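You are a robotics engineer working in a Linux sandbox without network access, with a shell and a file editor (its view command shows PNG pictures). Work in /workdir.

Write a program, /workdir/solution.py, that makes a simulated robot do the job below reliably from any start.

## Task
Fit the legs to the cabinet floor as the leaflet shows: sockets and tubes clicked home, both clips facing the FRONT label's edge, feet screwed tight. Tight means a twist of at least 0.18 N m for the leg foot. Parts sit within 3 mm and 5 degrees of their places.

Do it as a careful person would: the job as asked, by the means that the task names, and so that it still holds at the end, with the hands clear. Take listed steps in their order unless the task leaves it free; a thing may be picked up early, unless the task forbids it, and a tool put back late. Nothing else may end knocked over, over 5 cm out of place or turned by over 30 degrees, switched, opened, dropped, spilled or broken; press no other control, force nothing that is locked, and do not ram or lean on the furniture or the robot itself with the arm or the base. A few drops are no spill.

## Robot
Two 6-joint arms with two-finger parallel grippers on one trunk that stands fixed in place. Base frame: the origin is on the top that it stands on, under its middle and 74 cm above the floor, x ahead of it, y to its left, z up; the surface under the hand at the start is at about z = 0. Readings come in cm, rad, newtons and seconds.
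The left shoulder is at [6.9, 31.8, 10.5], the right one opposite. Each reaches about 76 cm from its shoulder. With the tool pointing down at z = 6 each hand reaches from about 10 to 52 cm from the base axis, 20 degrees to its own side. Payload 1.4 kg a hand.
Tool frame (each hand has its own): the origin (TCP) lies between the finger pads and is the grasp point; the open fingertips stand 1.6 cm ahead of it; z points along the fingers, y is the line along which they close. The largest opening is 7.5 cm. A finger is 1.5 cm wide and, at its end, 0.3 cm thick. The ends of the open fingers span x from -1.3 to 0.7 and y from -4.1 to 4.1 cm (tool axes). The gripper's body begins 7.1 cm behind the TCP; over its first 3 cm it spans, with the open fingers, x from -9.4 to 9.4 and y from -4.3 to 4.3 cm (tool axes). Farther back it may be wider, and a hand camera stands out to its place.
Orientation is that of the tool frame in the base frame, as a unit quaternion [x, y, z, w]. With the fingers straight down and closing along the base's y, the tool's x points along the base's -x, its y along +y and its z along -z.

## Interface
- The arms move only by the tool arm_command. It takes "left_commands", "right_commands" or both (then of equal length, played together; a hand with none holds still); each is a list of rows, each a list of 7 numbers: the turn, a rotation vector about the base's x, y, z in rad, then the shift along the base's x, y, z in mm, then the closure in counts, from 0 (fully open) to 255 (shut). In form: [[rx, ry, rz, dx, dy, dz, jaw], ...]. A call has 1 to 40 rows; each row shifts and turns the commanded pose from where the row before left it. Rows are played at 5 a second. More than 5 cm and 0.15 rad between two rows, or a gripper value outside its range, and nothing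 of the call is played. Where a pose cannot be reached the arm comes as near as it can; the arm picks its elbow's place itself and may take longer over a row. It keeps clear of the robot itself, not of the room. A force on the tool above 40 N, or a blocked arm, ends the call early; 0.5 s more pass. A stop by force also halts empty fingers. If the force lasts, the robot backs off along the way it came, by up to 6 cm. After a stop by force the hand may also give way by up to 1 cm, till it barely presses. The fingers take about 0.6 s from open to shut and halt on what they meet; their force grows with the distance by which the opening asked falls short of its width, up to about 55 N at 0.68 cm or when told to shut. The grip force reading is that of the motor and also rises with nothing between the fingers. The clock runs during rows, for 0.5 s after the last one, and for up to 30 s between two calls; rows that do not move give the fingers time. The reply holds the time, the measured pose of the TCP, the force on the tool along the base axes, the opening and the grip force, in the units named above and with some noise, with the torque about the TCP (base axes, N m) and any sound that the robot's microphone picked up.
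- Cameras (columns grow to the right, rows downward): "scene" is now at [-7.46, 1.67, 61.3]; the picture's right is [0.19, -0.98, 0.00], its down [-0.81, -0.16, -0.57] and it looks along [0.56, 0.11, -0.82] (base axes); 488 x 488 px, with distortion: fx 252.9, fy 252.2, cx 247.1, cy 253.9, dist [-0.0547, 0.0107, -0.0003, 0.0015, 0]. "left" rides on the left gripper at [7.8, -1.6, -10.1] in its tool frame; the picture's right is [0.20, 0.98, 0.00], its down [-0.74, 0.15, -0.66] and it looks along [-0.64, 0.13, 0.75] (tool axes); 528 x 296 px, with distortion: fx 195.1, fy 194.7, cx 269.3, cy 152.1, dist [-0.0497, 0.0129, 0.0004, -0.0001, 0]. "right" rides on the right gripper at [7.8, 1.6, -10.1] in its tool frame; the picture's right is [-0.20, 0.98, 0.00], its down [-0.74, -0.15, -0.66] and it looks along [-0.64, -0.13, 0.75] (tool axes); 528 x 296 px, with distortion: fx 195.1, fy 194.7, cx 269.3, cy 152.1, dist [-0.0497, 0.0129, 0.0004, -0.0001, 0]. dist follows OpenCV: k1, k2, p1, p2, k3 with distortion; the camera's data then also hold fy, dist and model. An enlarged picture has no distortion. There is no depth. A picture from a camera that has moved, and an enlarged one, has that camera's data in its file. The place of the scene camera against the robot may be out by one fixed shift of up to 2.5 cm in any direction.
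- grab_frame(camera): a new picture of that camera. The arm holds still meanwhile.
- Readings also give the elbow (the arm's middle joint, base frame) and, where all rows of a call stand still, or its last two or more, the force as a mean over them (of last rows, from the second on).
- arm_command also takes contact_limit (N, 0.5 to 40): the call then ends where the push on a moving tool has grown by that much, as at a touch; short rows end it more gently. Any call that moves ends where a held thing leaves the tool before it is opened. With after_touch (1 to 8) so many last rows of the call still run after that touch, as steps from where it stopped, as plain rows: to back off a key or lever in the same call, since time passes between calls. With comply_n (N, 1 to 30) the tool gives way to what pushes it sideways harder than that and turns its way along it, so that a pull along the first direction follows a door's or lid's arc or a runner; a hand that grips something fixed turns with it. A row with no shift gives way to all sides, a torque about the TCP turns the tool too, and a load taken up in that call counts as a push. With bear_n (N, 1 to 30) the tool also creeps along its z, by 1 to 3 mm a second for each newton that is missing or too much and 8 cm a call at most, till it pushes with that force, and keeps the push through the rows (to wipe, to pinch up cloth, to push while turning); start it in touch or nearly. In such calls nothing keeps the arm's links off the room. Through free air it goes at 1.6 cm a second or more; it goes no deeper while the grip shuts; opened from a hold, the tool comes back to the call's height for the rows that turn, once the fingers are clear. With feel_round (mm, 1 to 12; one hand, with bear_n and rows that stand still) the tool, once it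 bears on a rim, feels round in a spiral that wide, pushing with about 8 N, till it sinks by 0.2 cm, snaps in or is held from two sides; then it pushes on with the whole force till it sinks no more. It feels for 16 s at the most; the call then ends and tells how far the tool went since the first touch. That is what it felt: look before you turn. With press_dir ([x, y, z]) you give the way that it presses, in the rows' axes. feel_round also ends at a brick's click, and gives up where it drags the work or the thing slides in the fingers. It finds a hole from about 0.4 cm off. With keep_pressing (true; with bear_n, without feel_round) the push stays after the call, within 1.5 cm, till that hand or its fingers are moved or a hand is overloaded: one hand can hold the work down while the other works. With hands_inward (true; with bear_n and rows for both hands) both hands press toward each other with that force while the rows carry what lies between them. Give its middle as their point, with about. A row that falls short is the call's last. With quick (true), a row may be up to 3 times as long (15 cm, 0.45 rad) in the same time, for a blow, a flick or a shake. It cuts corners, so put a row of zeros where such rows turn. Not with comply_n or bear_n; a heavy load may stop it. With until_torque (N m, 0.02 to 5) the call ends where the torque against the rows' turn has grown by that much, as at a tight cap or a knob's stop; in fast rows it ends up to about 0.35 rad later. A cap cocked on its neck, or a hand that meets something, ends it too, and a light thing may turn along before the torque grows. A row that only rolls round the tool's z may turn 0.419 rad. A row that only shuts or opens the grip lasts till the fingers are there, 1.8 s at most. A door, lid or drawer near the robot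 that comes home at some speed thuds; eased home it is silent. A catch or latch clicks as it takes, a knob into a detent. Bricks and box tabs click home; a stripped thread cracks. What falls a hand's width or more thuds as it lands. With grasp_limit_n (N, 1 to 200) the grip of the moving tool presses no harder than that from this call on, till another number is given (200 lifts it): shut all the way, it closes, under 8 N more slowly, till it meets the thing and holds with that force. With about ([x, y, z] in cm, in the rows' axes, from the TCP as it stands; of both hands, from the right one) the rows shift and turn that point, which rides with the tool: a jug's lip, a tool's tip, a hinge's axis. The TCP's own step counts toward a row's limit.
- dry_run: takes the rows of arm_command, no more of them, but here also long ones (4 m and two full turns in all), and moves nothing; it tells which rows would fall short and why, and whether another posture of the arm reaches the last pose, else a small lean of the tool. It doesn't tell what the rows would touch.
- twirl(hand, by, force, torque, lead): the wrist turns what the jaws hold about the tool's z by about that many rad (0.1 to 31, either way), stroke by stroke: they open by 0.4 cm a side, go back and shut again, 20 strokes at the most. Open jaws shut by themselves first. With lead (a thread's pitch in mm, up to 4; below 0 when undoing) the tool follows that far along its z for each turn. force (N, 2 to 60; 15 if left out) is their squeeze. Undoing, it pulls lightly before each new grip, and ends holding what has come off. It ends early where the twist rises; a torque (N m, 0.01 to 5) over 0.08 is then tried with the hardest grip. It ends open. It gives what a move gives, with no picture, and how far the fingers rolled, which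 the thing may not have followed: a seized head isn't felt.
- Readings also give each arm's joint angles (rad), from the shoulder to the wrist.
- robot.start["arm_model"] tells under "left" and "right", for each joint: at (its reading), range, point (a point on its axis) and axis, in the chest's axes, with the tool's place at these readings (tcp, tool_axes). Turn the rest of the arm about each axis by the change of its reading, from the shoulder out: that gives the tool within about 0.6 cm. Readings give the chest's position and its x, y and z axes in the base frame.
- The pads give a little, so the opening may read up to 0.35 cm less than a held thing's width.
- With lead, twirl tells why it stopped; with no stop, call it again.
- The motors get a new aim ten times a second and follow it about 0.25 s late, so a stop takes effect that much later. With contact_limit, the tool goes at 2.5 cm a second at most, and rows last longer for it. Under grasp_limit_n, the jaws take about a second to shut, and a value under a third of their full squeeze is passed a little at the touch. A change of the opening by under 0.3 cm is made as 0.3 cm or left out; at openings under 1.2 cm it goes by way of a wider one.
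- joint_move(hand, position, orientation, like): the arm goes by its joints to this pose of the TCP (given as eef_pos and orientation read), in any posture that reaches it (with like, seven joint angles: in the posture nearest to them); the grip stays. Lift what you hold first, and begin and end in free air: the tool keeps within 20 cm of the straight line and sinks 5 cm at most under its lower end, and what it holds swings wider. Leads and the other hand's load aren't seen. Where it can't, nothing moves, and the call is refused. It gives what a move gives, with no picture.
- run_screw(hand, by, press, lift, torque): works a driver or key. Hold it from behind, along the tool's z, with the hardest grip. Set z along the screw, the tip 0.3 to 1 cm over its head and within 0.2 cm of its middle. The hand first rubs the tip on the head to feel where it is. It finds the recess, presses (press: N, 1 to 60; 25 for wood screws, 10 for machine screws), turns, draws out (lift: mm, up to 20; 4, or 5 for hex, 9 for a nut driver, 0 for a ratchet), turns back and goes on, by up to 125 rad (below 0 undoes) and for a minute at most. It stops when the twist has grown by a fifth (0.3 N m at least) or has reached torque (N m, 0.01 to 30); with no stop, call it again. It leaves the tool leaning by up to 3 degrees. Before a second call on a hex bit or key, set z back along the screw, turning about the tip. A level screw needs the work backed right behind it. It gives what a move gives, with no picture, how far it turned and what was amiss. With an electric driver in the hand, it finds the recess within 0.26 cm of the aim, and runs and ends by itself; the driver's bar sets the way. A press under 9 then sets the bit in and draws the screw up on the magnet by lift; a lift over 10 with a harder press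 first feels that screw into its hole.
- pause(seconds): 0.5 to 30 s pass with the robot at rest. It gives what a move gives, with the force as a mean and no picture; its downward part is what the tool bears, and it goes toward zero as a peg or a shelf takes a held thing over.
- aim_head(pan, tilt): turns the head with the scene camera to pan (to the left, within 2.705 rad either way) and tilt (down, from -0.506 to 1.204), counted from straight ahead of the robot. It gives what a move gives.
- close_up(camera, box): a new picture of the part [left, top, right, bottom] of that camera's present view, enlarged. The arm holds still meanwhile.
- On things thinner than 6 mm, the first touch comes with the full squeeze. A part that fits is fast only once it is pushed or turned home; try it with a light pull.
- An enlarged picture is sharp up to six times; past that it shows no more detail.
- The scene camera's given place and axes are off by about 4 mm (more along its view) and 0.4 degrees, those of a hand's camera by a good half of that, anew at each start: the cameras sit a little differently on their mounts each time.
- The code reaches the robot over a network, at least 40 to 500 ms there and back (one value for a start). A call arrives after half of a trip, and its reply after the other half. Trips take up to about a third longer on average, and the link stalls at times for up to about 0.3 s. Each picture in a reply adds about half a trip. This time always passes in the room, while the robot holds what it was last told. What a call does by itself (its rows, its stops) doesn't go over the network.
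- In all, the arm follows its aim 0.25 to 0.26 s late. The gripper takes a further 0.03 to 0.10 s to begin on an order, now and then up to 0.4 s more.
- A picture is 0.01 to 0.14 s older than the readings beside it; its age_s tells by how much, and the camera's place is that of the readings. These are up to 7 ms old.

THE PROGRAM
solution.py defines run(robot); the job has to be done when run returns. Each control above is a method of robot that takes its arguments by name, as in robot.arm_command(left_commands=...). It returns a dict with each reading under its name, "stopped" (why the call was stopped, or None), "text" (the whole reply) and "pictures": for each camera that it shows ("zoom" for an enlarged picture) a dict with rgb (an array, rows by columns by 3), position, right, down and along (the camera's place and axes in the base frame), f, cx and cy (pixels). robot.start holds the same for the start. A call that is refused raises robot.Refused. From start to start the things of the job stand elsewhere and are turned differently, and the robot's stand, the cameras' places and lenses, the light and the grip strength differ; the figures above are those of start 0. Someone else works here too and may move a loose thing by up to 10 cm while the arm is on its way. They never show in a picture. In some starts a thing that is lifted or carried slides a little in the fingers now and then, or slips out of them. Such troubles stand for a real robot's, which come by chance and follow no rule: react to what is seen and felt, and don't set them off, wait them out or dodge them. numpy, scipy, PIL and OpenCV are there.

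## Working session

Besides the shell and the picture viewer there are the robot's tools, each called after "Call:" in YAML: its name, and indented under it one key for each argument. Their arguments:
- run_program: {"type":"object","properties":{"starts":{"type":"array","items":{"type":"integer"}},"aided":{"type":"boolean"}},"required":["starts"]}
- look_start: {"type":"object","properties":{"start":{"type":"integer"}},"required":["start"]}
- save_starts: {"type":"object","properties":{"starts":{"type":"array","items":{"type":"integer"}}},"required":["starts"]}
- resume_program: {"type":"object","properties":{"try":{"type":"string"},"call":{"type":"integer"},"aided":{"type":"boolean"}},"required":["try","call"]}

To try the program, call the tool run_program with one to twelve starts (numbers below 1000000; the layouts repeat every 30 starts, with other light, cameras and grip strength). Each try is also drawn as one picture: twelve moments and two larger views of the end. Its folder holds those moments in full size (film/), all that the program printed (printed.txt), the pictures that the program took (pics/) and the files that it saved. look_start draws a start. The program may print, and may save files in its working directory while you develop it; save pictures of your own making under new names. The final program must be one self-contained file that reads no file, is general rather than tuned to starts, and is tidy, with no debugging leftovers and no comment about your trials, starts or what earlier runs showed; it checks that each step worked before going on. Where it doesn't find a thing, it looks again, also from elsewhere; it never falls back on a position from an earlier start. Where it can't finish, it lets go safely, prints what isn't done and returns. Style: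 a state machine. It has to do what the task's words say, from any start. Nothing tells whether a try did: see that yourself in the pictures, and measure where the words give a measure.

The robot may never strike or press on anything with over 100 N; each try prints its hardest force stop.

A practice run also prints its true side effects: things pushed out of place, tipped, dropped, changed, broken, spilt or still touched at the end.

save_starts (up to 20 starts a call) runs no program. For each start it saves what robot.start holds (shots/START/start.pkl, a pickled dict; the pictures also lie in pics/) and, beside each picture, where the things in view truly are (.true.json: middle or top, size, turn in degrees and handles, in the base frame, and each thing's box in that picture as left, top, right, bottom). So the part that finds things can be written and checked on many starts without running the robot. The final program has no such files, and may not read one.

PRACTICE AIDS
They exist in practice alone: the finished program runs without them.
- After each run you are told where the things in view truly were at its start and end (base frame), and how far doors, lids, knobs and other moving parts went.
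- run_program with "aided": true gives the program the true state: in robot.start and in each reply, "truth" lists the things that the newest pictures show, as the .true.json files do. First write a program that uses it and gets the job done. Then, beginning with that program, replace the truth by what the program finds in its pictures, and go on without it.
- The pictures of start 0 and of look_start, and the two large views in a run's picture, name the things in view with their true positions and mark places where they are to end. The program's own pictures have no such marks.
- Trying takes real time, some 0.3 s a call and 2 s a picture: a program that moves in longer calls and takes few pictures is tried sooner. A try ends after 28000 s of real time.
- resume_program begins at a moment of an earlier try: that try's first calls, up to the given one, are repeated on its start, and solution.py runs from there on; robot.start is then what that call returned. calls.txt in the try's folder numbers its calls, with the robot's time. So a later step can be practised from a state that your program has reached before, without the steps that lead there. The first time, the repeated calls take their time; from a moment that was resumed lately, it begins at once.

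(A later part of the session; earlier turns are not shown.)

```bash
cd /workdir && cat src/d_shape.py src/e_parts.py
```

```text
# ---------------------------------------------------------------- shapes

def box_corners(low, high):
    return np.array([[x, y, z] for x in (low[0], high[0]) for y in (low[1], high[1]) for z in (low[2], high[2])], float)


def box_lines(low, high):
    c = box_corners(low, high)
    return [(c[i], c[i + k]) for k in (1, 2, 4) for i in range(8) if not i & k]


def bevelled_lines(low, high, bevel):
    """The edges of a box whose edges are cut off: the outlines of its six faces."""
    lines = []
    for axis in np.eye(3):
        inset = bevel * (1 - axis)
        lines += [(a, b) for a, b in box_lines(low + inset, high - inset) if (a - b) @ axis == 0]
    return np.array(lines)


def flat_lines(low, high, z):
    c = [(low[0], low[1], z), (high[0], low[1], z), (high[0], high[1], z), (low[0], high[1], z)]
    return [(c[i - 1], c[i]) for i in range(4)]


class Shape:
    """A solid: a profile of (radius, height) points turned round z, counter-clockwise, plus convex blocks.
    Its drawn edges are the profile's rims and outlines, and the given lines and circles."""

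    def __init__(self, profile=(), blocks=(), lines=(), circles=()):
        self.profile = np.array(profile, float).reshape(-1, 2)
        self.blocks = [np.array(b, float) for b in blocks]
        self.planes = [np.unique(ConvexHull(b).equations.round(6), axis=0) for b in self.blocks]
        self.lines = np.array(lines, float).reshape(-1, 2, 3)
        self.circles = list(circles)
        self.start, self.end = self.profile, np.roll(self.profile, -1, 0)
        self.normal = unit((self.end - self.start)[:, ::-1] * [1, -1])
        ring = np.linspace(0, 2 * np.pi, 16, endpoint=False)
        rims = [np.c_[r * np.cos(ring), r * np.sin(ring), z + 0 * ring] for r, z in self.profile]
        self.corners = np.vstack(rims + self.blocks + [self.lines.reshape(-1, 3)])
        self.middle = (self.corners.min(0) + self.corners.max(0)) / 2
        self.radius = np.linalg.norm(self.corners - self.middle, axis=1).max()

    def gap(self, points):
        """How far points lie outside the solid, its bores counted as filled."""
        gap, across = np.full(len(points), np.inf), np.hypot(points[:, 0], points[:, 1])
        for (r0, z0), (r1, z1) in zip(self.start, self.end):
            if z1 > z0:
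                out, over = across - max(r0, r1), np.abs(points[:, 2] - (z0 + z1) / 2) - (z1 - z0) / 2
                gap = np.minimum(gap, np.hypot(np.maximum(out, 0), np.maximum(over, 0)) + np.minimum(np.maximum(out, over), 0))
        for planes in self.planes:
            gap = np.minimum(gap, (points @ planes[:, :3].T + planes[:, 3]).max(1))
        return gap

    def hit(self, eye, rays):
        """How far each unit ray from the eye goes till it meets the solid (inf where it misses)."""
        reach = np.full(len(rays), np.inf)
        to_middle = self.middle - eye
        near = to_middle @ to_middle - np.maximum(rays @ to_middle, 0) ** 2 < self.radius ** 2
        rays, found = rays[near], reach[near]
        with np.errstate(divide="ignore", invalid="ignore"):
            flat_a, flat_b, flat_c = (rays[:, :2] ** 2).sum(1), rays[:, :2] @ eye[:2], eye[:2] @ eye[:2]
            for (r0, z0), (r1, z1) in zip(self.start, self.end):
                if z0 == z1:
                    t = (z0 - eye[2]) / rays[:, 2]
                    rr = flat_c + t * (2 * flat_b + t * flat_a)
                    found = np.where((t > 0) & (t < found) & ((rr - r0 * r0) * (rr - r1 * r1) <= 0), t, found)
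                elif r0 + r1 > 0:
                    slope = (r1 - r0) / (z1 - z0)
                    at_eye, rate = r0 + slope * (eye[2] - z0), slope * rays[:, 2]
                    a, b = flat_a - rate ** 2, flat_b - at_eye * rate
                    root = np.sqrt(b * b - a * (flat_c - at_eye ** 2))
                    for t in ((-b - root) / a, (-b + root) / a):
                        z = eye[2] + t * rays[:, 2]
                        found = np.where((t > 0) & (t < found) & ((z - z0) * (z - z1) <= 0), t, found)
            for planes in self.planes:
                rate = rays @ planes[:, :3].T
                t = -(planes[:, :3] @ eye + planes[:, 3]) / rate
                enter, leave = np.where(rate < 0, t, 0).max(1), np.where(rate >= 0, t, np.inf).min(1)
                found = np.where((enter < leave) & (enter < found), enter, found)
        reach[near] = found
        return reach

    def edges(self, eye, spacing):
        """Points on the edges that can be seen from the eye, and the edges' directions there."""
        points, directions, lifted = [], [], []

        def add_line(a, b, outward):
            count = max(1, round(np.linalg.norm(b - a) / spacing))
            points.append(a + (np.arange(count)[:, None] + 0.5) / count * (b - a))
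            directions.append(np.tile(unit(b - a), (count, 1)))
            lifted.append(points[-1] + 0.02 * outward)

        def add_circle(centre, r, outward):
            angle = np.linspace(0, 2 * np.pi, max(12, round(2 * np.pi * r / spacing)), endpoint=False)
            radial = np.c_[np.cos(angle), np.sin(angle), 0 * angle]
            points.append(centre + r * radial)
            directions.append(radial[:, [1, 0, 2]] * [-1, 1, 0])
            lifted.append(points[-1] + 0.02 * (outward[0] * radial + outward[1] * UP))

        for i, ((r0, z0), (r1, z1)) in enumerate(zip(self.start, self.end)):
            if r0 > 0:
                add_circle(UP * z0, r0, unit(self.normal[i] + self.normal[i - 1]))
            if r0 == r1 and z1 > z0 and np.hypot(*eye[:2]) > r0:
                for side in (-1, 1):
                    angle = math.atan2(eye[1], eye[0]) + side * math.acos(r0 / np.hypot(*eye[:2]))
                    radial = np.array([math.cos(angle), math.sin(angle), 0])
                    add_line(r0 * radial + UP * z0, r0 * radial + UP * z1, radial)
        for a, b in self.lines:
            add_line(a, b, np.zeros(3))
        for centre, r in self.circles:
            add_circle(np.array(centre), r, (0, 1))
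        points, directions, lifted = np.vstack(points), np.vstack(directions), np.vstack(lifted) - eye
        seen = self.hit(eye, unit(lifted)) > np.linalg.norm(lifted, axis=1) - 0.03
        return points[seen], directions[seen]


class Body:
    """A shape at a pose."""

    def __init__(self, shape, pose):
        self.shape, self.pose = shape, pose

    def moved(self, motion):
        return Body(self.shape, motion @ self.pose)

    def hit(self, eye, rays):
        return self.shape.hit(self.pose.inv()(eye), rays @ self.pose.R)

    @property
    def middle(self):
        return self.pose(self.shape.middle)

    @property
    def corners(self):
        return self.pose(self.shape.corners)

    def gap(self, points):
        return self.shape.gap(self.pose.inv()(points))

    def silhouette(self, view, step=2):
        """The pixels of the view that the body covers."""
        covered = np.zeros(view.size[::-1], bool)
        local = view.pose.inv()(self.corners)
        if (local[:, 2] < 1).all():
            return covered
        box = np.array([[0, 0], view.size]) if (local[:, 2] < 1).any() else view.pixels(local)
        (left, top), (right, bottom) = (np.clip(c, 0, view.size).astype(int) for c in (box.min(0) - 2, box.max(0) + 3))
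        rows, columns = np.arange(top, bottom, step), np.arange(left, right, step)
        if len(rows) and len(columns):
            met = np.isfinite(self.hit(view.pose.p, view.rays(grid(rows, columns)[:, ::-1] + (step - 1) / 2)))
            met = met.reshape(len(rows), -1).repeat(step, 0).repeat(step, 1)
            covered[top:bottom, left:right] = met[:bottom - top, :right - left]
        return covered


def rod(a, b, radius):
    length = np.linalg.norm(b - a)
    return Body(Shape([(0, 0), (radius, 0), (radius, length), (0, length)]), Pose(turn_between(UP, b - a), a))


def unhidden(eye, points, screens, slack=0.1):
    """Which points none of the screening bodies hides from the eye."""
    distance = np.linalg.norm(points - eye, axis=1)
    rays, seen = (points - eye) / distance[:, None], np.ones(len(points), bool)
    for screen in screens:
        seen &= screen.hit(eye, rays) > distance - slack
    return seen


def seen_edges(view, bodies, screens=(), gap=5.0):
    """The bodies' edge points that the view shows, about so many pixels apart, and their directions."""
    eye, points, directions = view.pose.p, [], []
    for body in bodies:
        spacing = max(gap / view.scale_at(body.middle), body.shape.radius / 60)
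        p, d = body.shape.edges(body.pose.inv()(eye), min(spacing, 0.8))
        p, d = body.pose(p), d @ body.pose.R.T
        local = view.pose.inv()(p)
        keep = (local[:, 2] > 2) & view.holds(view.pixels(local), 3) & (np.abs((unit(local) * (d @ view.pose.R)).sum(1)) < 0.97)
        keep[keep] = unhidden(eye, p[keep], [b for b in list(bodies) + list(screens) if b is not body])
        points.append(p[keep])
        directions.append(d[keep])
    return np.vstack(points), np.vstack(directions)


def edge_pixels(view, points, directions):
    pixels = view.project(points)
    along = unit(view.project(points + 0.01 * directions) - pixels)
    return pixels, along[:, ::-1] * [1, -1]


def shift_scores(view, pixels, normals, reach, blur=1.2):
    """How well edges at these pixels match the picture's for each shift of up to reach pixels each way."""
    reach = int(reach)
    low, high = np.floor(pixels.min(0)).astype(int), np.ceil(pixels.max(0)).astype(int) + 1
    stencil = np.zeros((*(high - low)[::-1], 2), np.float32)
    at = np.round(pixels).astype(int) - low
    np.add.at(stencil, (at[:, 1], at[:, 0]), np.c_[normals[:, 0] ** 2 - normals[:, 1] ** 2, 2 * normals.prod(1)])
    field = np.pad(view.edge_field, ((reach + 1,) * 2, (reach + 1,) * 2, (0, 0)))
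    field = field[low[1] + 1:high[1] + 2 * reach + 1, low[0] + 1:high[0] + 2 * reach + 1]
    return cv2.GaussianBlur(cv2.matchTemplate(field, stencil, cv2.TM_CCORR), (0, 0), blur) / len(pixels)


class Fit:
    """Moves a rigid group of bodies till its edges lie on the pictures' edges.
    The motion is counted about and along the axes of frame; slack gives its expected size (3 shifts, 3 turns)."""

    def __init__(self, views, bodies, frame, slack, screens=()):
        self.views, self.bodies, self.frame, self.screens = views, bodies, frame, list(screens)
        self.slack = np.maximum(np.array(slack, float), 1e-5)
        self.state, self.spread = np.zeros(6), np.diag(self.slack ** 2)
        self.match, self.count = 0.0, 0

    def motion_of(self, state):
        return self.frame @ Pose(turn(state[3:]), state[:3]) @ self.frame.inv()

    @property
    def motion(self):
        return self.motion_of(self.state)

    def edges(self, view):
        motion = self.motion
        points, directions = seen_edges(view, [b.moved(motion) for b in self.bodies], self.screens)
        return motion.inv()(points), directions @ motion.R

    def linear(self, view, points, directions):
        """The edge points' pixels and normals, and how the pixels move with the state."""
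        motion = self.motion
        pixels, normals = edge_pixels(view, motion(points), directions @ motion.R.T)
        rates = [(view.project(self.motion_of(self.state + 1e-4 * step)(points)) - pixels) / 1e-4 for step in np.eye(6)]
        return pixels, normals, np.stack(rates, -1)

    def solve(self, rates, offsets, weights):
        stiffness = (rates.T * weights) @ rates + np.diag(self.slack ** -2.0)
        self.spread = np.linalg.inv(stiffness)
        return self.spread @ ((rates.T * weights) @ offsets - self.state / self.slack ** 2)

    def starts(self, view, reach, count):
        """States in which the edges, shifted as a whole by up to reach pixels, match best, with their scores."""
        points, directions = self.edges(view)
        if len(points) < 12:
            return []
        pixels, normals, rates = self.linear(view, points, directions)
        scores = shift_scores(view, pixels, normals, reach)
        rows, columns = np.nonzero(scores == ndimage.maximum_filter(scores, 7))
        rates, found = rates.reshape(-1, 6), []
        gain = np.linalg.solve(rates.T @ rates / len(points) + np.diag(self.slack ** -2.0), rates.T / len(points))
        for k in np.argsort(-scores[rows, columns])[:count]:
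            shift = np.array([columns[k], rows[k]]) - int(reach)
            found.append((scores[rows[k], columns[k]], self.state + gain @ np.tile(shift, len(points))))
        return found

    def refine(self, reaches=(8, 5, 3, 2)):
        for reach in reaches:
            edges = [(view, *self.edges(view)) for view in self.views]
            edges = [e for e in edges if len(e[1])]
            self.match, self.count = 0.0, sum(len(e[1]) for e in edges)
            if self.count < 12:
                break
            for _ in range(2):
                rates, offsets, clear = [], [], []
                for view, points, directions in edges:
                    pixels, normals, rate = self.linear(view, points, directions)
                    offset, clarity = view.edges_near(pixels, normals, reach)
                    rates.append(np.einsum("nik,ni->nk", rate, normals))
                    offsets.append(offset)
                    clear.append(clarity)
                rates, offsets, clear = np.vstack(rates), np.concatenate(offsets), np.concatenate(clear)
                step = np.zeros(6)
                for width in (0.6 * reach, 0.35 * reach, 0.3 * reach):
                    weights = clear / (1 + ((offsets - rates @ step) / width) ** 2) ** 2
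                    step = self.solve(rates, offsets, weights / (0.5 + 0.5 * reach) ** 2)
                self.state = self.state + step
                self.match = float(np.mean(clear * np.exp(-0.5 * (offsets - rates @ step) ** 2)))
        return self

    def search(self, reach, guesses=(np.zeros(6),), count=3, reaches=(8, 5, 3, 2)):
        """Refines the best few starts near the guessed states and keeps the one that ends best.
        An end that shows much less of the bodies than was expected counts as a worse match."""
        starts, ends, expected = [], [], sum(len(self.edges(view)[0]) for view in self.views)
        for guess in guesses:
            self.state = np.array(guess, float)
            starts += self.starts(self.views[0], reach, count)
        for _, state in sorted(starts, key=lambda s: -s[0])[:count]:
            self.state = state
            self.refine(reaches)
            self.match *= min(1.0, 1.25 * self.count / max(expected, 1)) ** 0.5
            ends.append((self.match - 0.002 * ((self.state / self.slack) ** 2).sum(), self.state, self.spread, self.match, self.count))
        if ends:
            self.state, self.spread, self.match, self.count = max(ends, key=lambda e: e[0])[1:]
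        return self


# ---------------------------------------------------------------- the things of the job

BOARD_TOP = 2.0
HOLES = np.array([[8.0, 14.5, 0], [-7.5, 14.5, 0], [8.0, -14.5, 0], [-7.5, -14.5, 0]])
FRONT_LABEL = ((-12.3, -5.5), (-9.3, 5.5))
BOARD = Shape(blocks=[box_corners((-13, -20, -1.8), (13, 20, 0))],
              lines=box_lines((-13, -20, -1.8), (13, 20, 0)) + flat_lines((0, -5), (4, 5), 0.03) + flat_lines(*FRONT_LABEL, 0.03),
              circles=[(hole, 1.77) for hole in HOLES])
BOARD_PRINT = Shape(blocks=[box_corners((-14.3, -21.3, -2), (14.3, 21.3, -1.7)), box_corners((-0.3, -5.3, 0), (4.3, 5.3, 0.05)),
                            box_corners((-12.6, -5.8, 0), (-9, 5.8, 0.05))])

HOLDER_TOP, HOLDER_HOLE_FLOOR = 2.2, 1.0
HOLDER_HOLES = grid([-4.5, 4.5], [-4.5, 4.5], [0.0])
HOLDER = Shape(blocks=[box_corners((-7, -7, -HOLDER_TOP), (7, 7, 0))], lines=flat_lines((-7, -7), (7, 7), 0),
               circles=[(hole, 1.36) for hole in HOLDER_HOLES])

SHEET = Pose(turn(LEFT * (0.5 - np.pi / 2)), UP * 0.2)
LEAFLET = Shape(blocks=[np.vstack([SHEET(grid([0, 30.1], [-21, 21], [0])), grid([0, 19.3], [-21, 21], [0])])],
                lines=SHEET(np.array(flat_lines((0, -21), (30.1, 21), 0.02) + flat_lines((2.05, -19.4), (10.95, -5.7), 0.02))))

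PLATE, NECK = ((3.3, -2.6, 0), (3.7, 2.6, 1.8)), ((2.0, -0.8, 0.3), (3.4, 0.8, 1.5))
PLATE_LINES, NECK_LINES = bevelled_lines(*PLATE, 0.09), bevelled_lines(*NECK, 0.09)


class Grip(NamedTuple):
    """Where a part can be taken: at a height on its axis, or aside of it across a flat face; ahead: nearer the fingertips."""
    height: float
    width: float
    cost: float = 0.0
    aside: float = 0.0
    ahead: float = 0.0


class Kind:
    """A kind of part. Its frame stands on its axis at its lower end.
    tone: its brightness against the table's.
    rests: the turns, in degrees, that bring it into its other resting postures.
    home: its height over the board when fitted. depth: how far it goes in. loose: how much of that is left to push or screw."""

    def __init__(self, name, shape, legs, tone, grips, rests, home, depth, loose):
        self.name, self.shape, self.legs, self.tone, self.grips = name, shape, legs, tone, grips
        self.home, self.depth, self.loose, self.round = home, depth, loose, not shape.blocks
        self.postures = [self.resting(turn(np.radians(rest))) for rest in [(0, 0, 0), *rests]]

    def resting(self, R):
        middle = R @ (UP * self.shape.middle[2])
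        return Pose(R, [-middle[0], -middle[1], -(self.shape.corners @ R[2]).min()])

    def has_yaw(self, pose):
        return not self.round or abs(pose.axis[2]) < 0.99


SOCKET = Kind("socket", Shape([(0, 0), (1.5, 0), (1.7, 0.2), (1.7, 0.9), (2.9, 0.9), (2.9, 1.18), (2.8, 1.29), (2.3, 1.29),
                               (2.15, 1.5), (2.15, 3.7), (1.93, 3.7), (1.75, 3.52), (1.75, 1.2), (0, 1.2)]),
              legs=(0, 1, 2, 3), tone=(0.15, 0.62), grips=(Grip(3.6, 4.3), Grip(1.05, 5.8, 1.5)), rests=((0, 106.7, 0), (0, 180, 0)),
              home=-0.9, depth=0.9, loose=0.25)
TUBE = Kind("tube", Shape([(0, 0), (1.5, 0), (1.7, 0.2), (1.7, 4.0), (2.1, 4.0), (2.1, 4.4), (1.7, 4.4), (1.7, 8.65),
                           (1.55, 8.8), (1.36, 8.8), (1.22, 8.65), (1.22, 3.0), (0, 3.0)]),
            legs=(0, 1, 2, 3), tone=(0.45, 1.25), grips=(Grip(7.0, 3.4), Grip(6.6, 3.4, 0.5, ahead=0.7), Grip(2.0, 3.4, 0.8), Grip(2.0, 3.4, 1.2, ahead=0.7)), rests=((0, 84, 0), (0, 180, 0)),
            home=0.35, depth=2.45, loose=0.25)
CLIP = Kind("clip", Shape([(1.9, 0), (2.19, 0), (2.19, 1.8), (1.9, 1.8), (1.75, 1.65), (1.75, 0.15)],
                          [PLATE_LINES.reshape(-1, 3), NECK_LINES.reshape(-1, 3)],
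                          [*PLATE_LINES, *(line for line in NECK_LINES if line[0, 0] != line[1, 0])]),
            legs=(1, 3), tone=(0.7, 2.6), grips=(Grip(2.2, 4.38), Grip(0.9, 4.38, 1.5), Grip(2.2, 5.89, 0.1, aside=0.755), Grip(0.9, 5.89, 1.5, aside=0.755)),
            rests=((0, 90, 0), (89.9, 5.3, -5.3)),
            home=4.75, depth=4.4, loose=0.0)
FOOT = Kind("foot", Shape([(0, 0), (0.88, 0), (1.19, 0.31), (1.19, 2.6), (1.65, 2.6), (1.65, 3.1), (2.6, 3.1), (2.6, 4.5),
                           (2.5, 4.6), (2.0, 4.6), (2.0, 4.45), (0, 4.45)]),
            legs=(0, 1, 2, 3), tone=(0.25, 0.85), grips=(Grip(3.9, 5.2), Grip(2.7, 5.2, 1.5)), rests=((0, 63.2, 0), (0, 180, 0)),
            home=6.55, depth=2.6, loose=0.9)
KINDS = (SOCKET, TUBE, CLIP, FOOT)


class Part(Body):
    """A part that is not fitted yet, and how well it matched the picture that showed it."""

    def __init__(self, kind, pose, score=0.0):
        super().__init__(kind.shape, pose)
        self.kind, self.score = kind, score


class Seat:
    """The place of one part on one leg. Its state is "empty", "loose" or "fast"."""

    def __init__(self, kind, leg):
        self.kind, self.leg, self.state, self.yaw = kind, leg, "empty", 0.0
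        self.home = upright(HOLES[leg] + UP * kind.home, np.pi)

    @property
    def pose(self):
        """Where its part is or is to be put, in the board's frame."""
        return self.home @ upright(UP * self.kind.loose * (self.state != "fast"), self.yaw * (self.state == "loose"))

    def __str__(self):
        x, y = HOLES[self.leg, :2]
        return f"the {'front' if x < 0 else 'back'} {'left' if y > 0 else 'right'} {self.kind.name}"


class World:
    """What is known to be on the table."""

    def __init__(self):
        self.board = self.leaflet = self.holder = None
        self.parts = []
        self.seats = [Seat(kind, leg) for kind in KINDS for leg in kind.legs]

    def assembly(self, without=None):
        """The board with all that sits in its seats."""
        filled = [seat for seat in self.seats if seat.state != "empty" and seat is not without]
        return [Body(BOARD, self.board)] + [Body(seat.kind.shape, self.board @ seat.pose) for seat in filled]

    def furniture(self):
        return [Body(shape, pose) for shape, pose in ((LEAFLET, self.leaflet), (HOLDER, self.holder)) if pose]

    def bodies(self, without=None):
        return self.assembly(without) + self.furniture() + [part for part in self.parts if part is not without]

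    def missing(self, kind):
        """How many parts of a kind are still needed and have not been seen."""
        needed = sum(seat.kind is kind and seat.state == "empty" for seat in self.seats)
        return needed - sum(part.kind is kind for part in self.parts)

    def level(self, point):
        """The height of what a part would rest on at that place."""
        if (np.abs(self.board.inv()(point)[:2]) < (13, 20)).all():
            return BOARD_TOP
        if self.holder and (np.abs(self.holder.inv()(point)[:2]) < 7).all():
            in_hole = np.linalg.norm((self.holder(HOLDER_HOLES) - point)[:, :2], axis=1).min() < 1.6
            return HOLDER_HOLE_FLOOR if in_hole else HOLDER_TOP
        return 0.0


# ---------------------------------------------------------------- the robot's own shape

FINGER = np.array([[0.75, 0, 1.65], [0.75, 0.35, 1.65], [-0.3, 0, 1.5], [-0.3, 0.35, 1.5], [-5.5, 0, -4], [-5.5, 2.6, -5.5],
                   [0.75, 2.7, -4.6], [0.75, 2.7, -7.2], [0.75, 0, -7.2], [-5.5, 0, -7.2]])
ARM_PLATE = Shape(blocks=[box_corners((-4.2, -10.5, -10.5), (4.2, 10.5, -10))])
POLE = [rod(np.zeros(3), UP * 3, 6.0), rod(UP * 2, np.array([-21.0, 0, 52]), 3.0)]
HEAD = rod(np.array([-13.0, 0, 50]), np.array([-13.0, 0, 72]), 13.0)


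def gripper_shape(width, margin=0.0):
    grown = FINGER + margin * np.sign(FINGER - [0, 0.2, 0])
    fingers = [(grown + [0, width / 2, 0]) * [1, side, 1] for side in (-1, 1)]
    return Shape(blocks=fingers + [box_corners((-9.4, -4.3, -11), (0.8 + margin, 4.3, -6.2 + margin))])


PARKED_HAND = Shape(blocks=[box_corners((-10, -7, -14), (11, 7, 2))])


def arm_base(kin):
    return [Body(ARM_PLATE, upright(kin.base)), rod(kin.base * [1, 1, 0], kin.base + UP * 3, 4.8)]


def arm_links(kin, q):
    (_, shoulder, elbow, knuckle, wrist, _), _, tool = kin.chain(q)
    return [rod(shoulder, elbow, 4.3), rod(elbow - unit(knuckle - elbow) * 4, knuckle, 5.5), rod(knuckle, wrist, 4.5),
            rod(wrist - tool.axis * 3, wrist + tool.axis * 10, 5.0)]
```

```bash
cd /workdir && cat src/f_arm.py src/g_calib.py
```

```text
# ---------------------------------------------------------------- driving the arms

JOINT_STIFFNESS = np.array([80.0, 80, 80, 10, 10, 10])
JOINT_DRAG = np.array([5, 19, 15, 14, 11, 13]) * 1e-3
RAISED_ANGLES, STOWED_ANGLES = np.array([[0, -0.4, 1.5, 0.8, 0, 0], [0, -0.8, 1.3, 0.4, 0, 0]])
FULL_OPENING, FULL_GRIP = 7.5, 200


class Link:
    """The robot, with its newest readings and the sounds that it has heard."""

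    def __init__(self, robot):
        self.robot, self.readings, self.sounds = robot, dict(robot.start), []

    def call(self, control, **arguments):
        try:
            reply = getattr(self.robot, control)(**arguments)
        except self.robot.Refused as refusal:
            raise Trouble(f"{control} was refused: {refusal}") from refusal
        self.readings.update(reply)
        self.sounds += [line for line in reply["text"].splitlines() if line.startswith("heard")]
        return reply

    def picture(self, camera, box=None):
        if box is None:
            return View(self.call("grab_frame", camera=camera)["pictures"][camera])
        return View(self.call("close_up", camera=camera, box=[float(b) for b in box])["pictures"]["zoom"])

    def heard_snap(self):
        return any("snap" in sound or "click" in sound for sound in self.sounds)


def eased(count):
    """Shares of a way for so many rows, slow at both ends."""
    speed = np.minimum(np.minimum(np.arange(count) + 0.7, np.arange(count)[::-1] + 0.5), 2.5)
    return np.cumsum(speed) / speed.sum()


class Arm:
    """One arm with soft, sticky joints. Its angles and poses are the true ones: the readings plus learnt offsets."""

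    def __init__(self, link, side):
        self.link, self.side = link, side
        start = link.robot.start
        self.kin = Kinematics(start["arm_model"][side], start["chest position"])
        self.rest_angles = np.array([0.9 * np.sign(self.kin.base[1]), -0.4, 1.6, 1.25, 0, 0])
        self.offsets, self.mount, self.mount_error = np.zeros(6), Pose(), Pose()
        self.drag = np.array([-JOINT_DRAG, JOINT_DRAG])
        self.jaw = 255 * max(0.0, 1 - self.width / FULL_OPENING)
        self.aim = None

    def read(self, name):
        return self.link.readings[f"{self.side}_{name}"]

    @property
    def motor_angles(self):
        return self.kin.from_reading(self.read("joint angles"))

    @property
    def angles(self):
        return self.motor_angles + self.offsets

    @property
    def pose(self):
        return self.kin.forward(self.angles)

    @property
    def width(self):
        return self.read("width")

    def is_near(self, q):
        return np.abs(self.angles - q).max() < 0.2

    def solve(self, R, p):
        """Joint angles for poses, and the room that the motors have left to their limits."""
        return self.kin.inverse(R, p, self.offsets)

    def angles_for(self, pose, lean=0.08):
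        """Joint angles for a pose; the tool leans outward by up to so much where it does not reach otherwise."""
        across = np.cross(unit((pose.p - self.kin.base) * [1, 1, 0]), UP)
        leans = np.linspace(0, lean, 17)
        q, room = self.solve(turn_about(across, leans) @ pose.R, np.tile(pose.p, (len(leans), 1)))
        if room.max() < -0.02:
            raise Trouble(f"the {self.side} hand cannot reach {pose.p.round(1)}")
        return q[np.argmax(room >= min(0.01, room.max()))]

    def move_joints(self, q):
        pose = self.kin.forward(q)
        reply = self.link.call("joint_move", hand=self.side, position=pose.p.tolist(), like=self.kin.to_reading(q),
                               orientation=Rotation.from_matrix(pose.R).as_quat().tolist())
        self.aim = None if reply["stopped"] else q
        return reply

    def swing(self, *postures):
        """Goes by the joints from posture to posture, where straight rows would turn the arm round."""
        for q in postures:
            self.move_joints(q)
        self.play([self.known_aim()])
        if not self.is_near(postures[-1]):
            raise Trouble(f"the {self.side} arm did not reach its posture")

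    def known_aim(self):
        """The motor angles that the arm is told to hold. After a stop they are set anew, to where it is."""
        if self.aim is None:
            here = np.clip(self.motor_angles, self.kin.low + 0.005, self.kin.high - 0.005)
            self.move_joints(here)
            self.aim = here
        return self.aim

    def play(self, aims, jaws=None, **options):
        """Sends motor angles, one set for each row, and returns the last reply."""
        rows, last = [], self.kin.forward(self.known_aim())
        for aim, jaw in zip(aims, [self.jaw] * len(aims) if jaws is None else jaws):
            self.aim, self.jaw = np.clip(aim, self.kin.low + 0.002, self.kin.high - 0.002), jaw
            pose = self.kin.forward(self.aim)
            step = np.r_[rotvec(pose.R @ last.R.T), 10 * (pose.p - last.p)]
            pieces = max(1, math.ceil(max(np.linalg.norm(step[:3]) / 0.147, np.linalg.norm(step[3:]) / 49)))
            rows += [[*(step / pieces).tolist(), float(round(jaw))]] * pieces
            last = pose
        for first in range(0, len(rows), 40):
            reply = self.link.call("arm_command", **{f"{self.side}_commands": rows[first:first + 40]}, **options)
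            if reply["stopped"]:
                self.aim = None
                break
        return reply

    def aims_along(self, path):
        """Motor aims that lead each joint by its drag, so that the arm truly follows the path.
        In a single step, a joint that has lagged by more than that keeps its longer lead."""
        lead, aims = self.known_aim() - self.motor_angles, []
        lagged = np.clip(lead, -3 * JOINT_DRAG, 3 * JOINT_DRAG) * (len(path) == 1)
        drag = np.minimum(self.drag[0], lagged), np.maximum(self.drag[1], lagged)
        for step, q in zip(np.diff(np.vstack([self.angles, path]), axis=0), path):
            lead = np.clip(np.clip(lead, *drag) + 14 * step, *drag)
            aims.append(q - self.offsets + lead)
        return aims

    def follow(self, path, opening=None):
        """Takes the arm along a path of joint angles through free air."""
        before, aims = self.angles, self.aims_along(path)
        if opening is not None:
            self.jaw = jaw_for(opening)
        reply = self.play(aims + aims[-1:])
        if reply["stopped"]:
            raise Trouble(f"the {self.side} arm was stopped: {reply['stopped']}")
        ending = np.vstack([before, path])[-4:]
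        self.learn_drag(ending[-1] - ending[0], before)

    def learn_drag(self, last_way, before):
        lag = self.aim - self.motor_angles
        for joint in np.nonzero((np.abs(last_way) > 0.004) & (np.abs(self.angles - before) > 0.003))[0]:
            side, usual = int(last_way[joint] > 0), JOINT_DRAG[joint] * np.sign(last_way[joint])
            seen = np.clip(lag[joint], usual - JOINT_DRAG[joint] * 0.7, usual + JOINT_DRAG[joint] * 0.7)
            self.drag[side, joint] += 0.25 * (seen - self.drag[side, joint])

    def straight_path(self, *goals, step=2.0):
        """Joint angles, one set for each row, along straight lines from the tool's pose through the goals."""
        path = []
        for start, goal in zip([self.pose, *goals], goals):
            length = max(np.linalg.norm(goal.p - start.p) / step, np.linalg.norm(rotvec(goal.R @ start.R.T)) / 0.12)
            path += [self.angles_for(start.toward(goal, share), 0.25) for share in eased(math.ceil(length + 1.2))]
        return path

    def go_straight(self, *goals, step=2.0):
        self.follow(self.straight_path(*goals, step=step))

    def rows_through(self, corners, step=4.2):
        """Joint angles, one set for each row, along straight joint moves from corner to corner."""
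        fine = np.vstack([np.linspace(a, b, 8, endpoint=False) for a, b in zip(corners, corners[1:])] + [corners[-1]])
        tools = self.kin.forward(fine)
        turns = np.linalg.norm(rotvec(tools.R[1:] @ tools.R[:-1].swapaxes(1, 2)), axis=1)
        rows = np.r_[0, np.cumsum(np.maximum(np.linalg.norm(np.diff(tools.p, axis=0), axis=1) / step, turns / 0.135) + 1e-6)]
        at = eased(math.ceil(rows[-1] + 2.2)) * rows[-1]
        return np.array([np.interp(at, rows, joint) for joint in fine.T]).T

    def settle(self, goal, within, tries=4):
        """Nudges the sticky joints till the tool is at the goal, and returns how far off it is."""
        target = self.angles_for(goal)
        for _ in range(tries):
            if np.linalg.norm(goal.p - self.pose.p) < within and np.abs(target - self.angles).max() < 0.02:
                break
            self.step_to(goal)
        return np.linalg.norm(goal.p - self.pose.p)

    def step_to(self, goal):
        """Makes one small step to the goal, with as few of the joints moved as will do."""
        error = self.angles_for(goal) - self.angles
        weighted = self.kin.jacobian(self.angles) * np.array([1, 1, 1, 6, 6, 6])[:, None]
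        step, free = np.zeros(6), np.abs(error) > min(0.002, np.abs(error).max() / 2)
        step[free] = np.linalg.lstsq(weighted[:, free], weighted @ error, rcond=None)[0]
        self.follow([self.angles + step])

    def strain(self, push, twist=0.0):
        """How far the aims must lie beyond the joints to push down (N) and to twist clockwise (N m)."""
        return -self.kin.jacobian(self.angles)[[2, 5]].T @ [push / 100, twist] / JOINT_STIFFNESS

    def bear(self, path, push, **options):
        """Follows a path in touch with something, pushing down on it."""
        strain = self.strain(push)
        aims = [aim + strain for aim in self.aims_along(path)]
        return self.play(aims + aims[-1:], **options)

    def exert(self, q, push, twist=0.0):
        aim = q - self.offsets + self.strain(push, twist)
        return self.play([(self.known_aim() + aim) / 2, aim, aim])

    def set_opening(self, width, rows=1, **options):
        return self.play([self.known_aim()] * rows, np.linspace(self.jaw, jaw_for(width), rows + 1)[1:], **options)

    def grip(self, width, force=FULL_GRIP):
        self.set_opening(0, grasp_limit_n=force)
        if not self.holds(width):
            raise Trouble(f"the {self.side} hand closed to {self.width} cm, not to {width} cm")

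    def holds(self, width):
        return self.jaw > 250 and abs(self.width - width + 0.05) < 0.45


def jaw_for(opening):
    return 255 * float(np.clip(1 - opening / FULL_OPENING, 0, 1))

# ---------------------------------------------------------------- calibration

BOARD_SLACK = [5.0, 5.0, 0.1]
HEAD_SLACK = [1.2, 1.2, 1.2, 0, 0, 0, 0.3, 0.3, 0.5, 0.006, 0.006, 0.006]
ARM_SLACK = [0.011, 0.011, 0.011, 0.032, 0.032, 0.032, 0.25, 0.25, 0.3, 0.006, 0.006, 0.006]
SIGHTING_NOISE = np.array([0.06, 0.06, 0.06, 0.003, 0.003, 0.003])


class Calibration:
    """Finds the joints' offsets, the cameras' true places and the board's place from sightings of the board."""

    def __init__(self, eyes, board_guess):
        self.eyes, self.sightings = eyes, []
        self.guess = np.r_[board_guess.p[:2], board_guess.yaw]
        self.slack = np.array(BOARD_SLACK + HEAD_SLACK + ARM_SLACK * 2)
        self.state = np.zeros(len(self.slack))

    def unpack(self, state):
        values = state * self.slack
        x, y, yaw = self.guess + values[:3]
        return upright([x, y, BOARD_TOP], yaw), dict(zip(("scene", *HANDS), values[3:].reshape(3, 2, 6)))

    @property
    def board(self):
        return self.unpack(self.state)[0]

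    def add(self, camera, view, screens=()):
        """Takes in a picture, if it shows the board clearly."""
        view, arm = self.eyes.placed(camera, view), self.eyes.arms.get(camera)
        fit = Fit([view], [Body(BOARD, self.board)], view.pose, [1, 1, 1, 0.08, 0.08, 0.08], screens)
        fit.search(40, [[0, 0, 0, 0, 0, roll] for roll in np.arange(-0.12, 0.121, 0.03)], count=4)
        if fit.match < 0.65 or fit.count < 60:
            return False
        weights = np.linalg.cholesky(np.linalg.inv(fit.spread + np.diag(SIGHTING_NOISE ** 2))).T
        self.sightings.append((camera, arm.motor_angles if arm else view.told, view.pose.inv() @ fit.motion @ self.board, weights))
        self.solve()
        return True

    def residuals(self, state):
        (board, errors), terms = self.unpack(state), [state]
        for camera, told, board_in_camera, weights in self.sightings:
            (offsets, mount_error), arm = errors[camera], self.eyes.arms.get(camera)
            carrier = arm.kin.forward(told + offsets) @ arm.mount if arm else told.shifted(offsets[:3])
            error = board_in_camera @ board.inv() @ carrier @ small_motion(mount_error)
            term = weights @ np.r_[error.p, rotvec(error.R)]
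            terms.append(term / (1 + term @ term / 30) ** 0.25)
        return np.concatenate(terms)

    def solve(self):
        self.state = least_squares(self.residuals, self.state, ftol=1e-3).x
        for camera, (offsets, mount_error) in self.unpack(self.state)[1].items():
            if camera == "scene":
                self.eyes.head_shift, self.eyes.head_error = offsets[:3], small_motion(mount_error)
            else:
                self.eyes.arms[camera].offsets, self.eyes.arms[camera].mount_error = offsets, small_motion(mount_error)
```

```bash
cd /workdir && cat src/h_find.py src/j_eyes.py
```

```text
# ---------------------------------------------------------------- finding things in pictures

WORK_AREA = np.array([[-6.0, -95.0], [70.0, 95.0]])
MAP_SCALE = 3.0
PART_SCALE = 8.0


def resized(view, factor):
    rgb = cv2.resize(view.rgb, None, fx=factor, fy=factor, interpolation=cv2.INTER_AREA if factor < 1 else cv2.INTER_CUBIC)
    (f, fy), (cx, cy) = view.focal * factor, (view.centre + 0.5) * factor - 0.5
    right, down, along = view.pose.R.T
    return View(dict(rgb=rgb, right=right, down=down, along=along, position=view.pose.p, f=f, fy=fy, cx=cx, cy=cy, dist=view.dist))


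def map_of(views, level):
    """The work area at one level as if seen from far above, pieced together from the views."""
    (near, right), (far, left) = WORK_AREA
    xs, ys = np.arange(far, near, -1 / MAP_SCALE), np.arange(left, right, -1 / MAP_SCALE)
    points = grid(xs, ys, [level]).reshape(len(xs), -1, 3)
    best = np.argmax([unit(points - view.pose.p) @ view.pose.axis for view in views], 0)
    rgb = np.choose(best[..., None], [view.sample(view.rgb, view.project(points)) for view in views])
    return View(dict(rgb=rgb, right=-LEFT, down=-AHEAD, along=-UP, position=UP * (level + 1e4), f=1e4 * MAP_SCALE,
                     cx=left * MAP_SCALE, cy=far * MAP_SCALE))


def flat_slack(shift, yaw, height=0.0, tilt=0.0):
    return [shift, shift, height, tilt, tilt, yaw]


def guess_board(chart):
    """The board's rough pose, from its yellow face and the blue FRONT label on it."""
    warmth, greenness, _ = np.moveaxis(chart.colours - chart.wood, 2, 0)
    patches, count = ndimage.label(ndimage.binary_opening(warmth + 1.5 * greenness > 0.35, iterations=2))
    label, guesses = grid(*np.linspace(*FRONT_LABEL, 8).T, [0]), []
    for patch in 1 + np.nonzero(np.bincount(patches.ravel())[1:] > 450 * MAP_SCALE ** 2)[0]:
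        outline = chart.on_level(np.argwhere(patches == patch)[:, ::-1], BOARD_TOP)
        middle, sides, angle = cv2.minAreaRect(outline[:, :2].astype(np.float32))
        if np.abs(np.sort(sides) - (26, 40)).max() < 5:
            yaw = math.radians(angle + 90 * (sides[0] > sides[1]))
            guesses += [upright([*middle, BOARD_TOP], yaw + flip) for flip in (0, np.pi)]
    blueness = [np.mean(chart.sample(warmth, chart.project(guess(label))) < -0.75) for guess in guesses]
    return guesses[np.argmax(blueness)] if guesses and max(blueness) > 0.15 else None


def best_placed(view, shape, poses, reach, slack, screens=(), count=4):
    """Tries the shape near each of the poses and returns the pose that matches best, with its match."""
    starts = []
    for pose in poses:
        fit = Fit([view], [Body(shape, pose)], pose, slack, screens)
        starts += [(score, fit.motion_of(state) @ pose) for score, state in fit.starts(view, reach, 2)]
    fits = [Fit([view], [Body(shape, pose)], pose, slack, screens).refine() for _, pose in sorted(starts, key=lambda s: -s[0])[:count]]
    best = max(fits, key=lambda fit: fit.match, default=None)
    return (best.motion @ best.frame, best.match) if best else (None, 0.0)


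def find_holder(views):
    middle = [*WORK_AREA.mean(0), HOLDER_TOP]
    poses = [upright(middle, yaw) for yaw in np.radians(np.arange(0, 90, 5))]
    pose, match = best_placed(map_of(views, HOLDER_TOP), HOLDER, poses, WORK_AREA[1, 1] * MAP_SCALE, flat_slack(200, 0.05), count=6)
    return pose if match > 0.35 else None


def find_leaflet(view, board):
    poses = [upright([x, board.p[1] + y, 0], yaw) for x, y, yaw in grid([42, 52, 62], [-15, -5, 5, 15], np.arange(-0.21, 0.22, 0.07))]
    pose, match = best_placed(view, LEAFLET, poses, 9 * view.scale_at(poses[0].p), flat_slack(30, 0.05))
    return pose if match > 0.5 else None


class PartFinder:
    """Explains the patches of a picture that are grey, not wooden, by parts in their resting postures."""

    def __init__(self, view, world, screens, around, area=WORK_AREA):
        factor = PART_SCALE / view.scale_at(around)
        self.view = resized(view, min(factor, 1.5))
        self.world, self.screens = world, list(screens)
        warmth, greenness, brightness = np.moveaxis(self.view.colours, 2, 0)
        self.tone = brightness / self.view.wood[2]
        self.grey = (warmth < self.view.wood[0] - 0.19) & (warmth > -0.3) & (np.abs(greenness) < 0.25)
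        self.hidden = np.zeros_like(self.grey)
        for screen in self.screens:
            if screen.shape not in (BOARD, HOLDER):
                self.hidden |= screen.silhouette(self.view, 4)
        printed = Body(BOARD_PRINT, world.board).silhouette(self.view) & ~self.on_board_face()
        self.open = self.grey & ~self.hidden & ~printed & ~self.wide_patches()
        ground = self.ground(3.0)[..., :2]
        self.searched = ((ground > area[0]) & (ground < area[1])).all(2)

    def ground(self, level):
        width, height = self.view.size
        return self.view.on_level(grid(np.arange(height), np.arange(width))[:, ::-1], level).reshape(height, width, 3)

    def on_board_face(self):
        x, y, _ = np.moveaxis(self.world.board.inv()(self.ground(BOARD_TOP)), 2, 0)
        return (np.abs(x) < 12.7) & (np.abs(y) < 19.7) & ((np.abs(y) > 5.8) | (x > 4.3) | (np.abs(x + 4.65) < 4.35))

    def wide_patches(self):
        """Pale areas that are too wide for a part."""
        disc = cv2.getStructuringElement(cv2.MORPH_ELLIPSE, (int(7 * PART_SCALE) | 1,) * 2)
        pale = (self.grey & (self.tone > 1.1)).astype(np.uint8)
        return ndimage.binary_dilation(cv2.morphologyEx(pale, cv2.MORPH_OPEN, disc), iterations=4) & (self.tone > 1.0)

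    def claim(self, part):
        covered = part.silhouette(self.view)
        self.screens.append(part)
        self.hidden |= covered
        self.open &= ~ndimage.binary_dilation(covered, iterations=4)

    def find(self, kinds, limit=25):
        found = []
        for _ in range(limit):
            density = cv2.GaussianBlur(self.open.astype(np.float32), (0, 0), 1.1 * PART_SCALE) * self.searched
            row, column = np.unravel_index(np.argmax(density), density.shape)
            if density[row, column] < 0.42:
                break
            part = self.explain(np.array([column, row]), kinds)
            if part:
                found.append(part)
                self.claim(part)
            self.open &= np.hypot(*(np.indices(density.shape) - np.array([row, column])[:, None, None])) > 1.5 * PART_SCALE
        return found

    def explain(self, seed, kinds):
        """The part that best accounts for the patch round this pixel, if any does."""
        near = tuple(slice(max(0, c - 8), c + 9) for c in seed[::-1])
        tones = self.tone[near][self.open[near]]
        kinds = [kind for kind in kinds if np.mean((tones > kind.tone[0]) & (tones < kind.tone[1])) > 0.15] if len(tones) else []
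        best = None
        for rank in range(3):
            for part in [part for kind in kinds for part in self.starts(kind, kind.postures[rank], seed)]:
                self.polish(part)
                part.score -= 0.03 * rank
                if part.score > (best.score if best else 0.48):
                    best = part
            if best and best.score > 0.72:
                break
        return best

    def starts(self, kind, posture, seed):
        """Where near the seed the kind's edges match best in this posture, and where they do when it is turned round."""
        height = posture(kind.shape.middle)[2]
        level = self.world.level(self.view.on_level(seed, height + BOARD_TOP))
        spot = self.view.on_level(seed, height + level) - UP * height
        reach = int(0.8 * kind.shape.radius * self.view.scale_at(spot))
        starts = []
        for yaw in np.arange(0, 6.2, np.pi / 14) if kind.has_yaw(posture) else [0.0]:
            part = Part(kind, upright(spot, yaw) @ posture)
            points, directions = seen_edges(self.view, [part], gap=3.0)
            if len(points) >= 25:
                scores = shift_scores(self.view, *edge_pixels(self.view, points, directions), reach, 1.5)
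                scores += 0.3 * self.fill_scores(part, reach) - 0.3
                row, column = np.unravel_index(np.argmax(scores), scores.shape)
                pixel = seed + np.array([column, row]) - reach
                base = self.view.on_level(pixel, height + self.world.level(self.view.on_level(pixel, height + level))) - UP * height
                starts.append((scores[row, column], yaw, Part(kind, upright(base, yaw) @ posture)))
        starts = sorted((start for start in starts if start[0] > 0.07), key=lambda start: -start[0])
        turned = [start for start in starts if abs(wrap(start[1] - starts[0][1])) > 2.5]
        return [start[2] for start in starts[:2] + turned[:1]]

    def fill_scores(self, part, reach):
        """How much of the part's outline is filled with unexplained grey, for each shift of up to reach pixels each way."""
        covered = part.silhouette(self.view).astype(np.float32)
        left, top, width, height = cv2.boundingRect(covered.astype(np.uint8))
        filled = np.pad(self.open + 0.7 * self.hidden, reach, constant_values=0.7).astype(np.float32)
        filled = filled[top:top + height + 2 * reach, left:left + width + 2 * reach]
        return cv2.matchTemplate(filled, covered[top:top + height, left:left + width], cv2.TM_CCORR) / covered.sum()

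    def polish(self, part):
        """Fits the part closely and scores it by its edges and by how much of its outline has its colour."""
        slack = flat_slack(1.5, 0.2 if part.kind.has_yaw(part.pose) else 0, 0.25)
        fit = Fit([self.view], [part], Pose(None, part.middle), slack, self.screens).refine((7, 5, 3, 2))
        part.pose = fit.motion @ part.pose
        covered = part.silhouette(self.view, 1)
        inside = ndimage.binary_erosion(covered, iterations=2) & ~self.hidden
        whole = len(part.shape.edges(part.pose.inv()(self.view.pose.p), 0.3)[0])
        shown = len(seen_edges(self.view, [part], self.screens, 0.3 * self.view.scale_at(part.middle))[0])
        crowded = any(screen.gap(part.corners).min() < -1.3 for screen in self.screens)
        if crowded or shown < 0.45 * whole or inside.sum() < 20:
            return
        low, high = part.kind.tone
        right_tone = low < np.median(self.tone[inside]) < high
        part.score = right_tone * fit.match * self.grey[inside].mean() ** 2 * min(1.0, shown / whole + 0.15)


def find_parts(tiles, world, screens):
    """The parts on a survey's tiles, each a spot and a view. Each tile answers for the area that is nearest to its spot."""
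    spots, parts = np.array([spot[:2] for spot, _ in tiles]), []
    for spot, view in tiles:
        halfway, offset = (spots + spot[:2]) / 2, spots - spot[:2]
        area = np.where(offset < -1, halfway, WORK_AREA[0]).max(0), np.where(offset > 1, halfway, WORK_AREA[1]).min(0)
        finder = PartFinder(view, world, screens, spot, (area[0] - 1, area[1] + 1))
        for part in parts:
            if part.score > 0.62:
                finder.claim(part)
        parts = merged(world, parts + finder.find(KINDS))
    return parts


def merged(world, parts):
    """The best of the sightings of each part, and no more parts than are still needed."""
    kept = []
    for part in sorted(parts, key=lambda part: -part.score):
        wanted = sum(seat.kind is part.kind and seat.state == "empty" for seat in world.seats)
        apart = all(other.gap(part.middle[None])[0] > 0.8 for other in kept)
        if apart and sum(other.kind is part.kind for other in kept) < wanted:
            kept.append(part)
    return kept

# ---------------------------------------------------------------- looking

LOCAL_SLACK = [0.6, 0.6, 0.6, 0.02, 0.02, 0.02]


class Eyes:
    """The three cameras. What a hand's camera finds is given in that arm's own reckoning of where it is."""

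    def __init__(self, link, arms, world):
        self.link, self.arms, self.world = link, arms, world
        self.head_shift, self.head_error = np.zeros(3), Pose()
        self.wide = {camera: link.picture(camera) for camera in ("scene", *HANDS)}
        for side, arm in arms.items():
            told = Pose(Rotation.from_quat(arm.read("orientation")).as_matrix(), arm.read("eef_pos"))
            arm.mount = told.inv() @ self.wide[side].told

    def placed(self, camera, view):
        arm = self.arms.get(camera)
        view.pose = arm.pose @ arm.mount @ arm.mount_error if arm else view.told.shifted(self.head_shift) @ self.head_error
        return view

    def look(self, camera):
        self.wide[camera] = self.placed(camera, self.link.picture(camera))
        return self.wide[camera]

    def zoom(self, camera, point, radius):
        wide = self.placed(camera, self.wide[camera])
        half = min(radius * wide.scale_at(point), wide.size.min() / 2 - 1)
        middle = np.clip(wide.project(point), half, wide.size - half)
        return self.placed(camera, self.link.picture(camera, [*(middle - half), *(middle + half)]))

    def face(self, point):
        """Turns the head toward a point and takes a picture."""
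        x, y, z = point - self.wide["scene"].told.p * [1, 0, 1]
        self.link.call("aim_head", pan=math.atan2(y, x), tilt=min(1.2, math.atan2(-z, math.hypot(x, y))))
        return self.look("scene")

    def fingers(self, arm, margin=0.3):
        return Body(gripper_shape(arm.width, margin), arm.pose)

    def robot_bodies(self):
        return POLE + [body for arm in self.arms.values()
                       for body in (*arm_base(arm.kin), *arm_links(arm.kin, arm.angles), self.fingers(arm, 0.5))]

    def screens(self, arm, point, without=None):
        """The fingers, and what stands near enough to the point to hide it from the hand's camera."""
        near = [body for body in self.world.bodies(without) if np.linalg.norm(body.middle - point) < 22 and body.shape.radius < 8]
        return [self.fingers(arm), *near]

    def part(self, arm, part, without=None):
        """Where a part that is expected under the hand is, and how well it matches."""
        view = self.zoom(arm.side, part.middle, part.shape.radius + 2.5)
        has_yaw = part.kind.has_yaw(part.pose)
        fit = Fit([view], [part], Pose(None, part.middle), flat_slack(1.5, 0.4 * has_yaw, 0.5, 0.015),
                  self.screens(arm, part.middle, without or part))
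        yaws = np.arange(-0.63, 0.64, 0.09) if has_yaw else [0]
        fit.search(2 * view.scale_at(part.middle), [[0, 0, 0, 0, 0, yaw] for yaw in yaws], count=6 if has_yaw else 3)
        return fit.motion @ part.pose, fit.match * (fit.count > 50)

    def parts(self, arm, kinds, around, without=None):
        """The parts in the hand's whole picture that are not known yet."""
        view = self.look(arm.side)
        finder = PartFinder(view, self.world, self.world.assembly() + self.world.furniture() + self.robot_bodies(), around)
        for part in self.world.parts:
            if part is not without:
                finder.claim(part)
        return [part for part in finder.find(kinds, 10) if np.linalg.norm(part.middle - view.pose.p) < 50]

    def held(self, arm, kind, hold):
        """The held part's pose in the tool's frame."""
        part = Body(kind.shape, arm.pose @ hold)
        view, fingers = self.zoom(arm.side, part.middle, kind.shape.radius + 1.2), [self.fingers(arm, 0.15)]
        scale, skew = view.scale_at(part.middle), 0.02 if kind.round else 0.06
        fit = Fit([view], [part], arm.pose, [0.5, 0.3, 0.5, skew, 0.08, skew], fingers).search(0.7 * scale)
        if fit.match < 0.62:
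            slid = Fit([view], [part], arm.pose, [1.5, 0.3, 1.5, skew, 0.3, 3 * skew], fingers)
            slid.search(2.2 * scale, [[0, 0, 0, 0, lean, 0] for lean in np.arange(-0.6, 0.61, 0.12)], count=6, reaches=(12, 8, 5, 3, 2))
            fit = slid if slid.match > fit.match + 0.04 else fit
        if fit.match < 0.4:
            raise Trouble(f"the {kind.name} in the {arm.side} hand cannot be made out")
        return arm.pose.inv() @ fit.motion @ part.pose

    def site(self, arm, point, screens=(), without=None):
        """The motion that takes the board and its legs to where the hand sees them, or None."""
        views = [self.look(arm.side), self.zoom(arm.side, point, 6.5)]
        screens, bodies = [self.fingers(arm, 0.4), *screens, *self.world.parts], self.world.assembly(without)
        if without:
            screens.append(Body(without.kind.shape, self.world.board @ without.pose))
        for reach, slack, yaws in ((12, LOCAL_SLACK, [0]), (70, flat_slack(4, 0.15, 0.6, 0.02), np.arange(-0.2, 0.21, 0.04))):
            fit = Fit(views, bodies, Pose(None, point), slack, screens)
            fit.search(reach, [[0, 0, 0, 0, 0, yaw] for yaw in yaws], count=2 if reach < 20 else 5, reaches=(6, 4, 3, 2))
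            board, *legs = [body.moved(fit.motion) for body in bodies]
            outline = Fit(views, [board], board.pose, np.zeros(6), screens + legs).refine((3,))
            if fit.count > 60 and fit.match > 0.48 and (outline.match > 0.62 or outline.count < 25):
                return fit.motion
        return None

    def seated(self, view, seat, site, screens):
        """How high over its home a seat's part is seen, how far it is turned, and how well it matches."""
        kind, home, best = seat.kind, site @ self.world.board @ seat.home, (0.0, 0.0, 0.0)
        screens = [body.moved(site) for body in self.world.assembly(seat)] + list(screens)
        for height, yaw in grid(np.unique([0, kind.loose / 2, kind.loose]), [0] if kind.round else [0, -0.2, 0.2, -0.45, 0.45]):
            fit = Fit([view], [Body(kind.shape, home)], home, [0.06, 0.06, 1.0, 0.01, 0.01, 0.5 * (not kind.round)], screens)
            fit.state = np.array([0, 0, height, 0, 0, yaw])
            fit.refine((10, 6, 4, 3, 2))
            best = max(best, (fit.match * (fit.count > 25), fit.state[2], fit.state[5]))
        return best[1], best[2], best[0]
```

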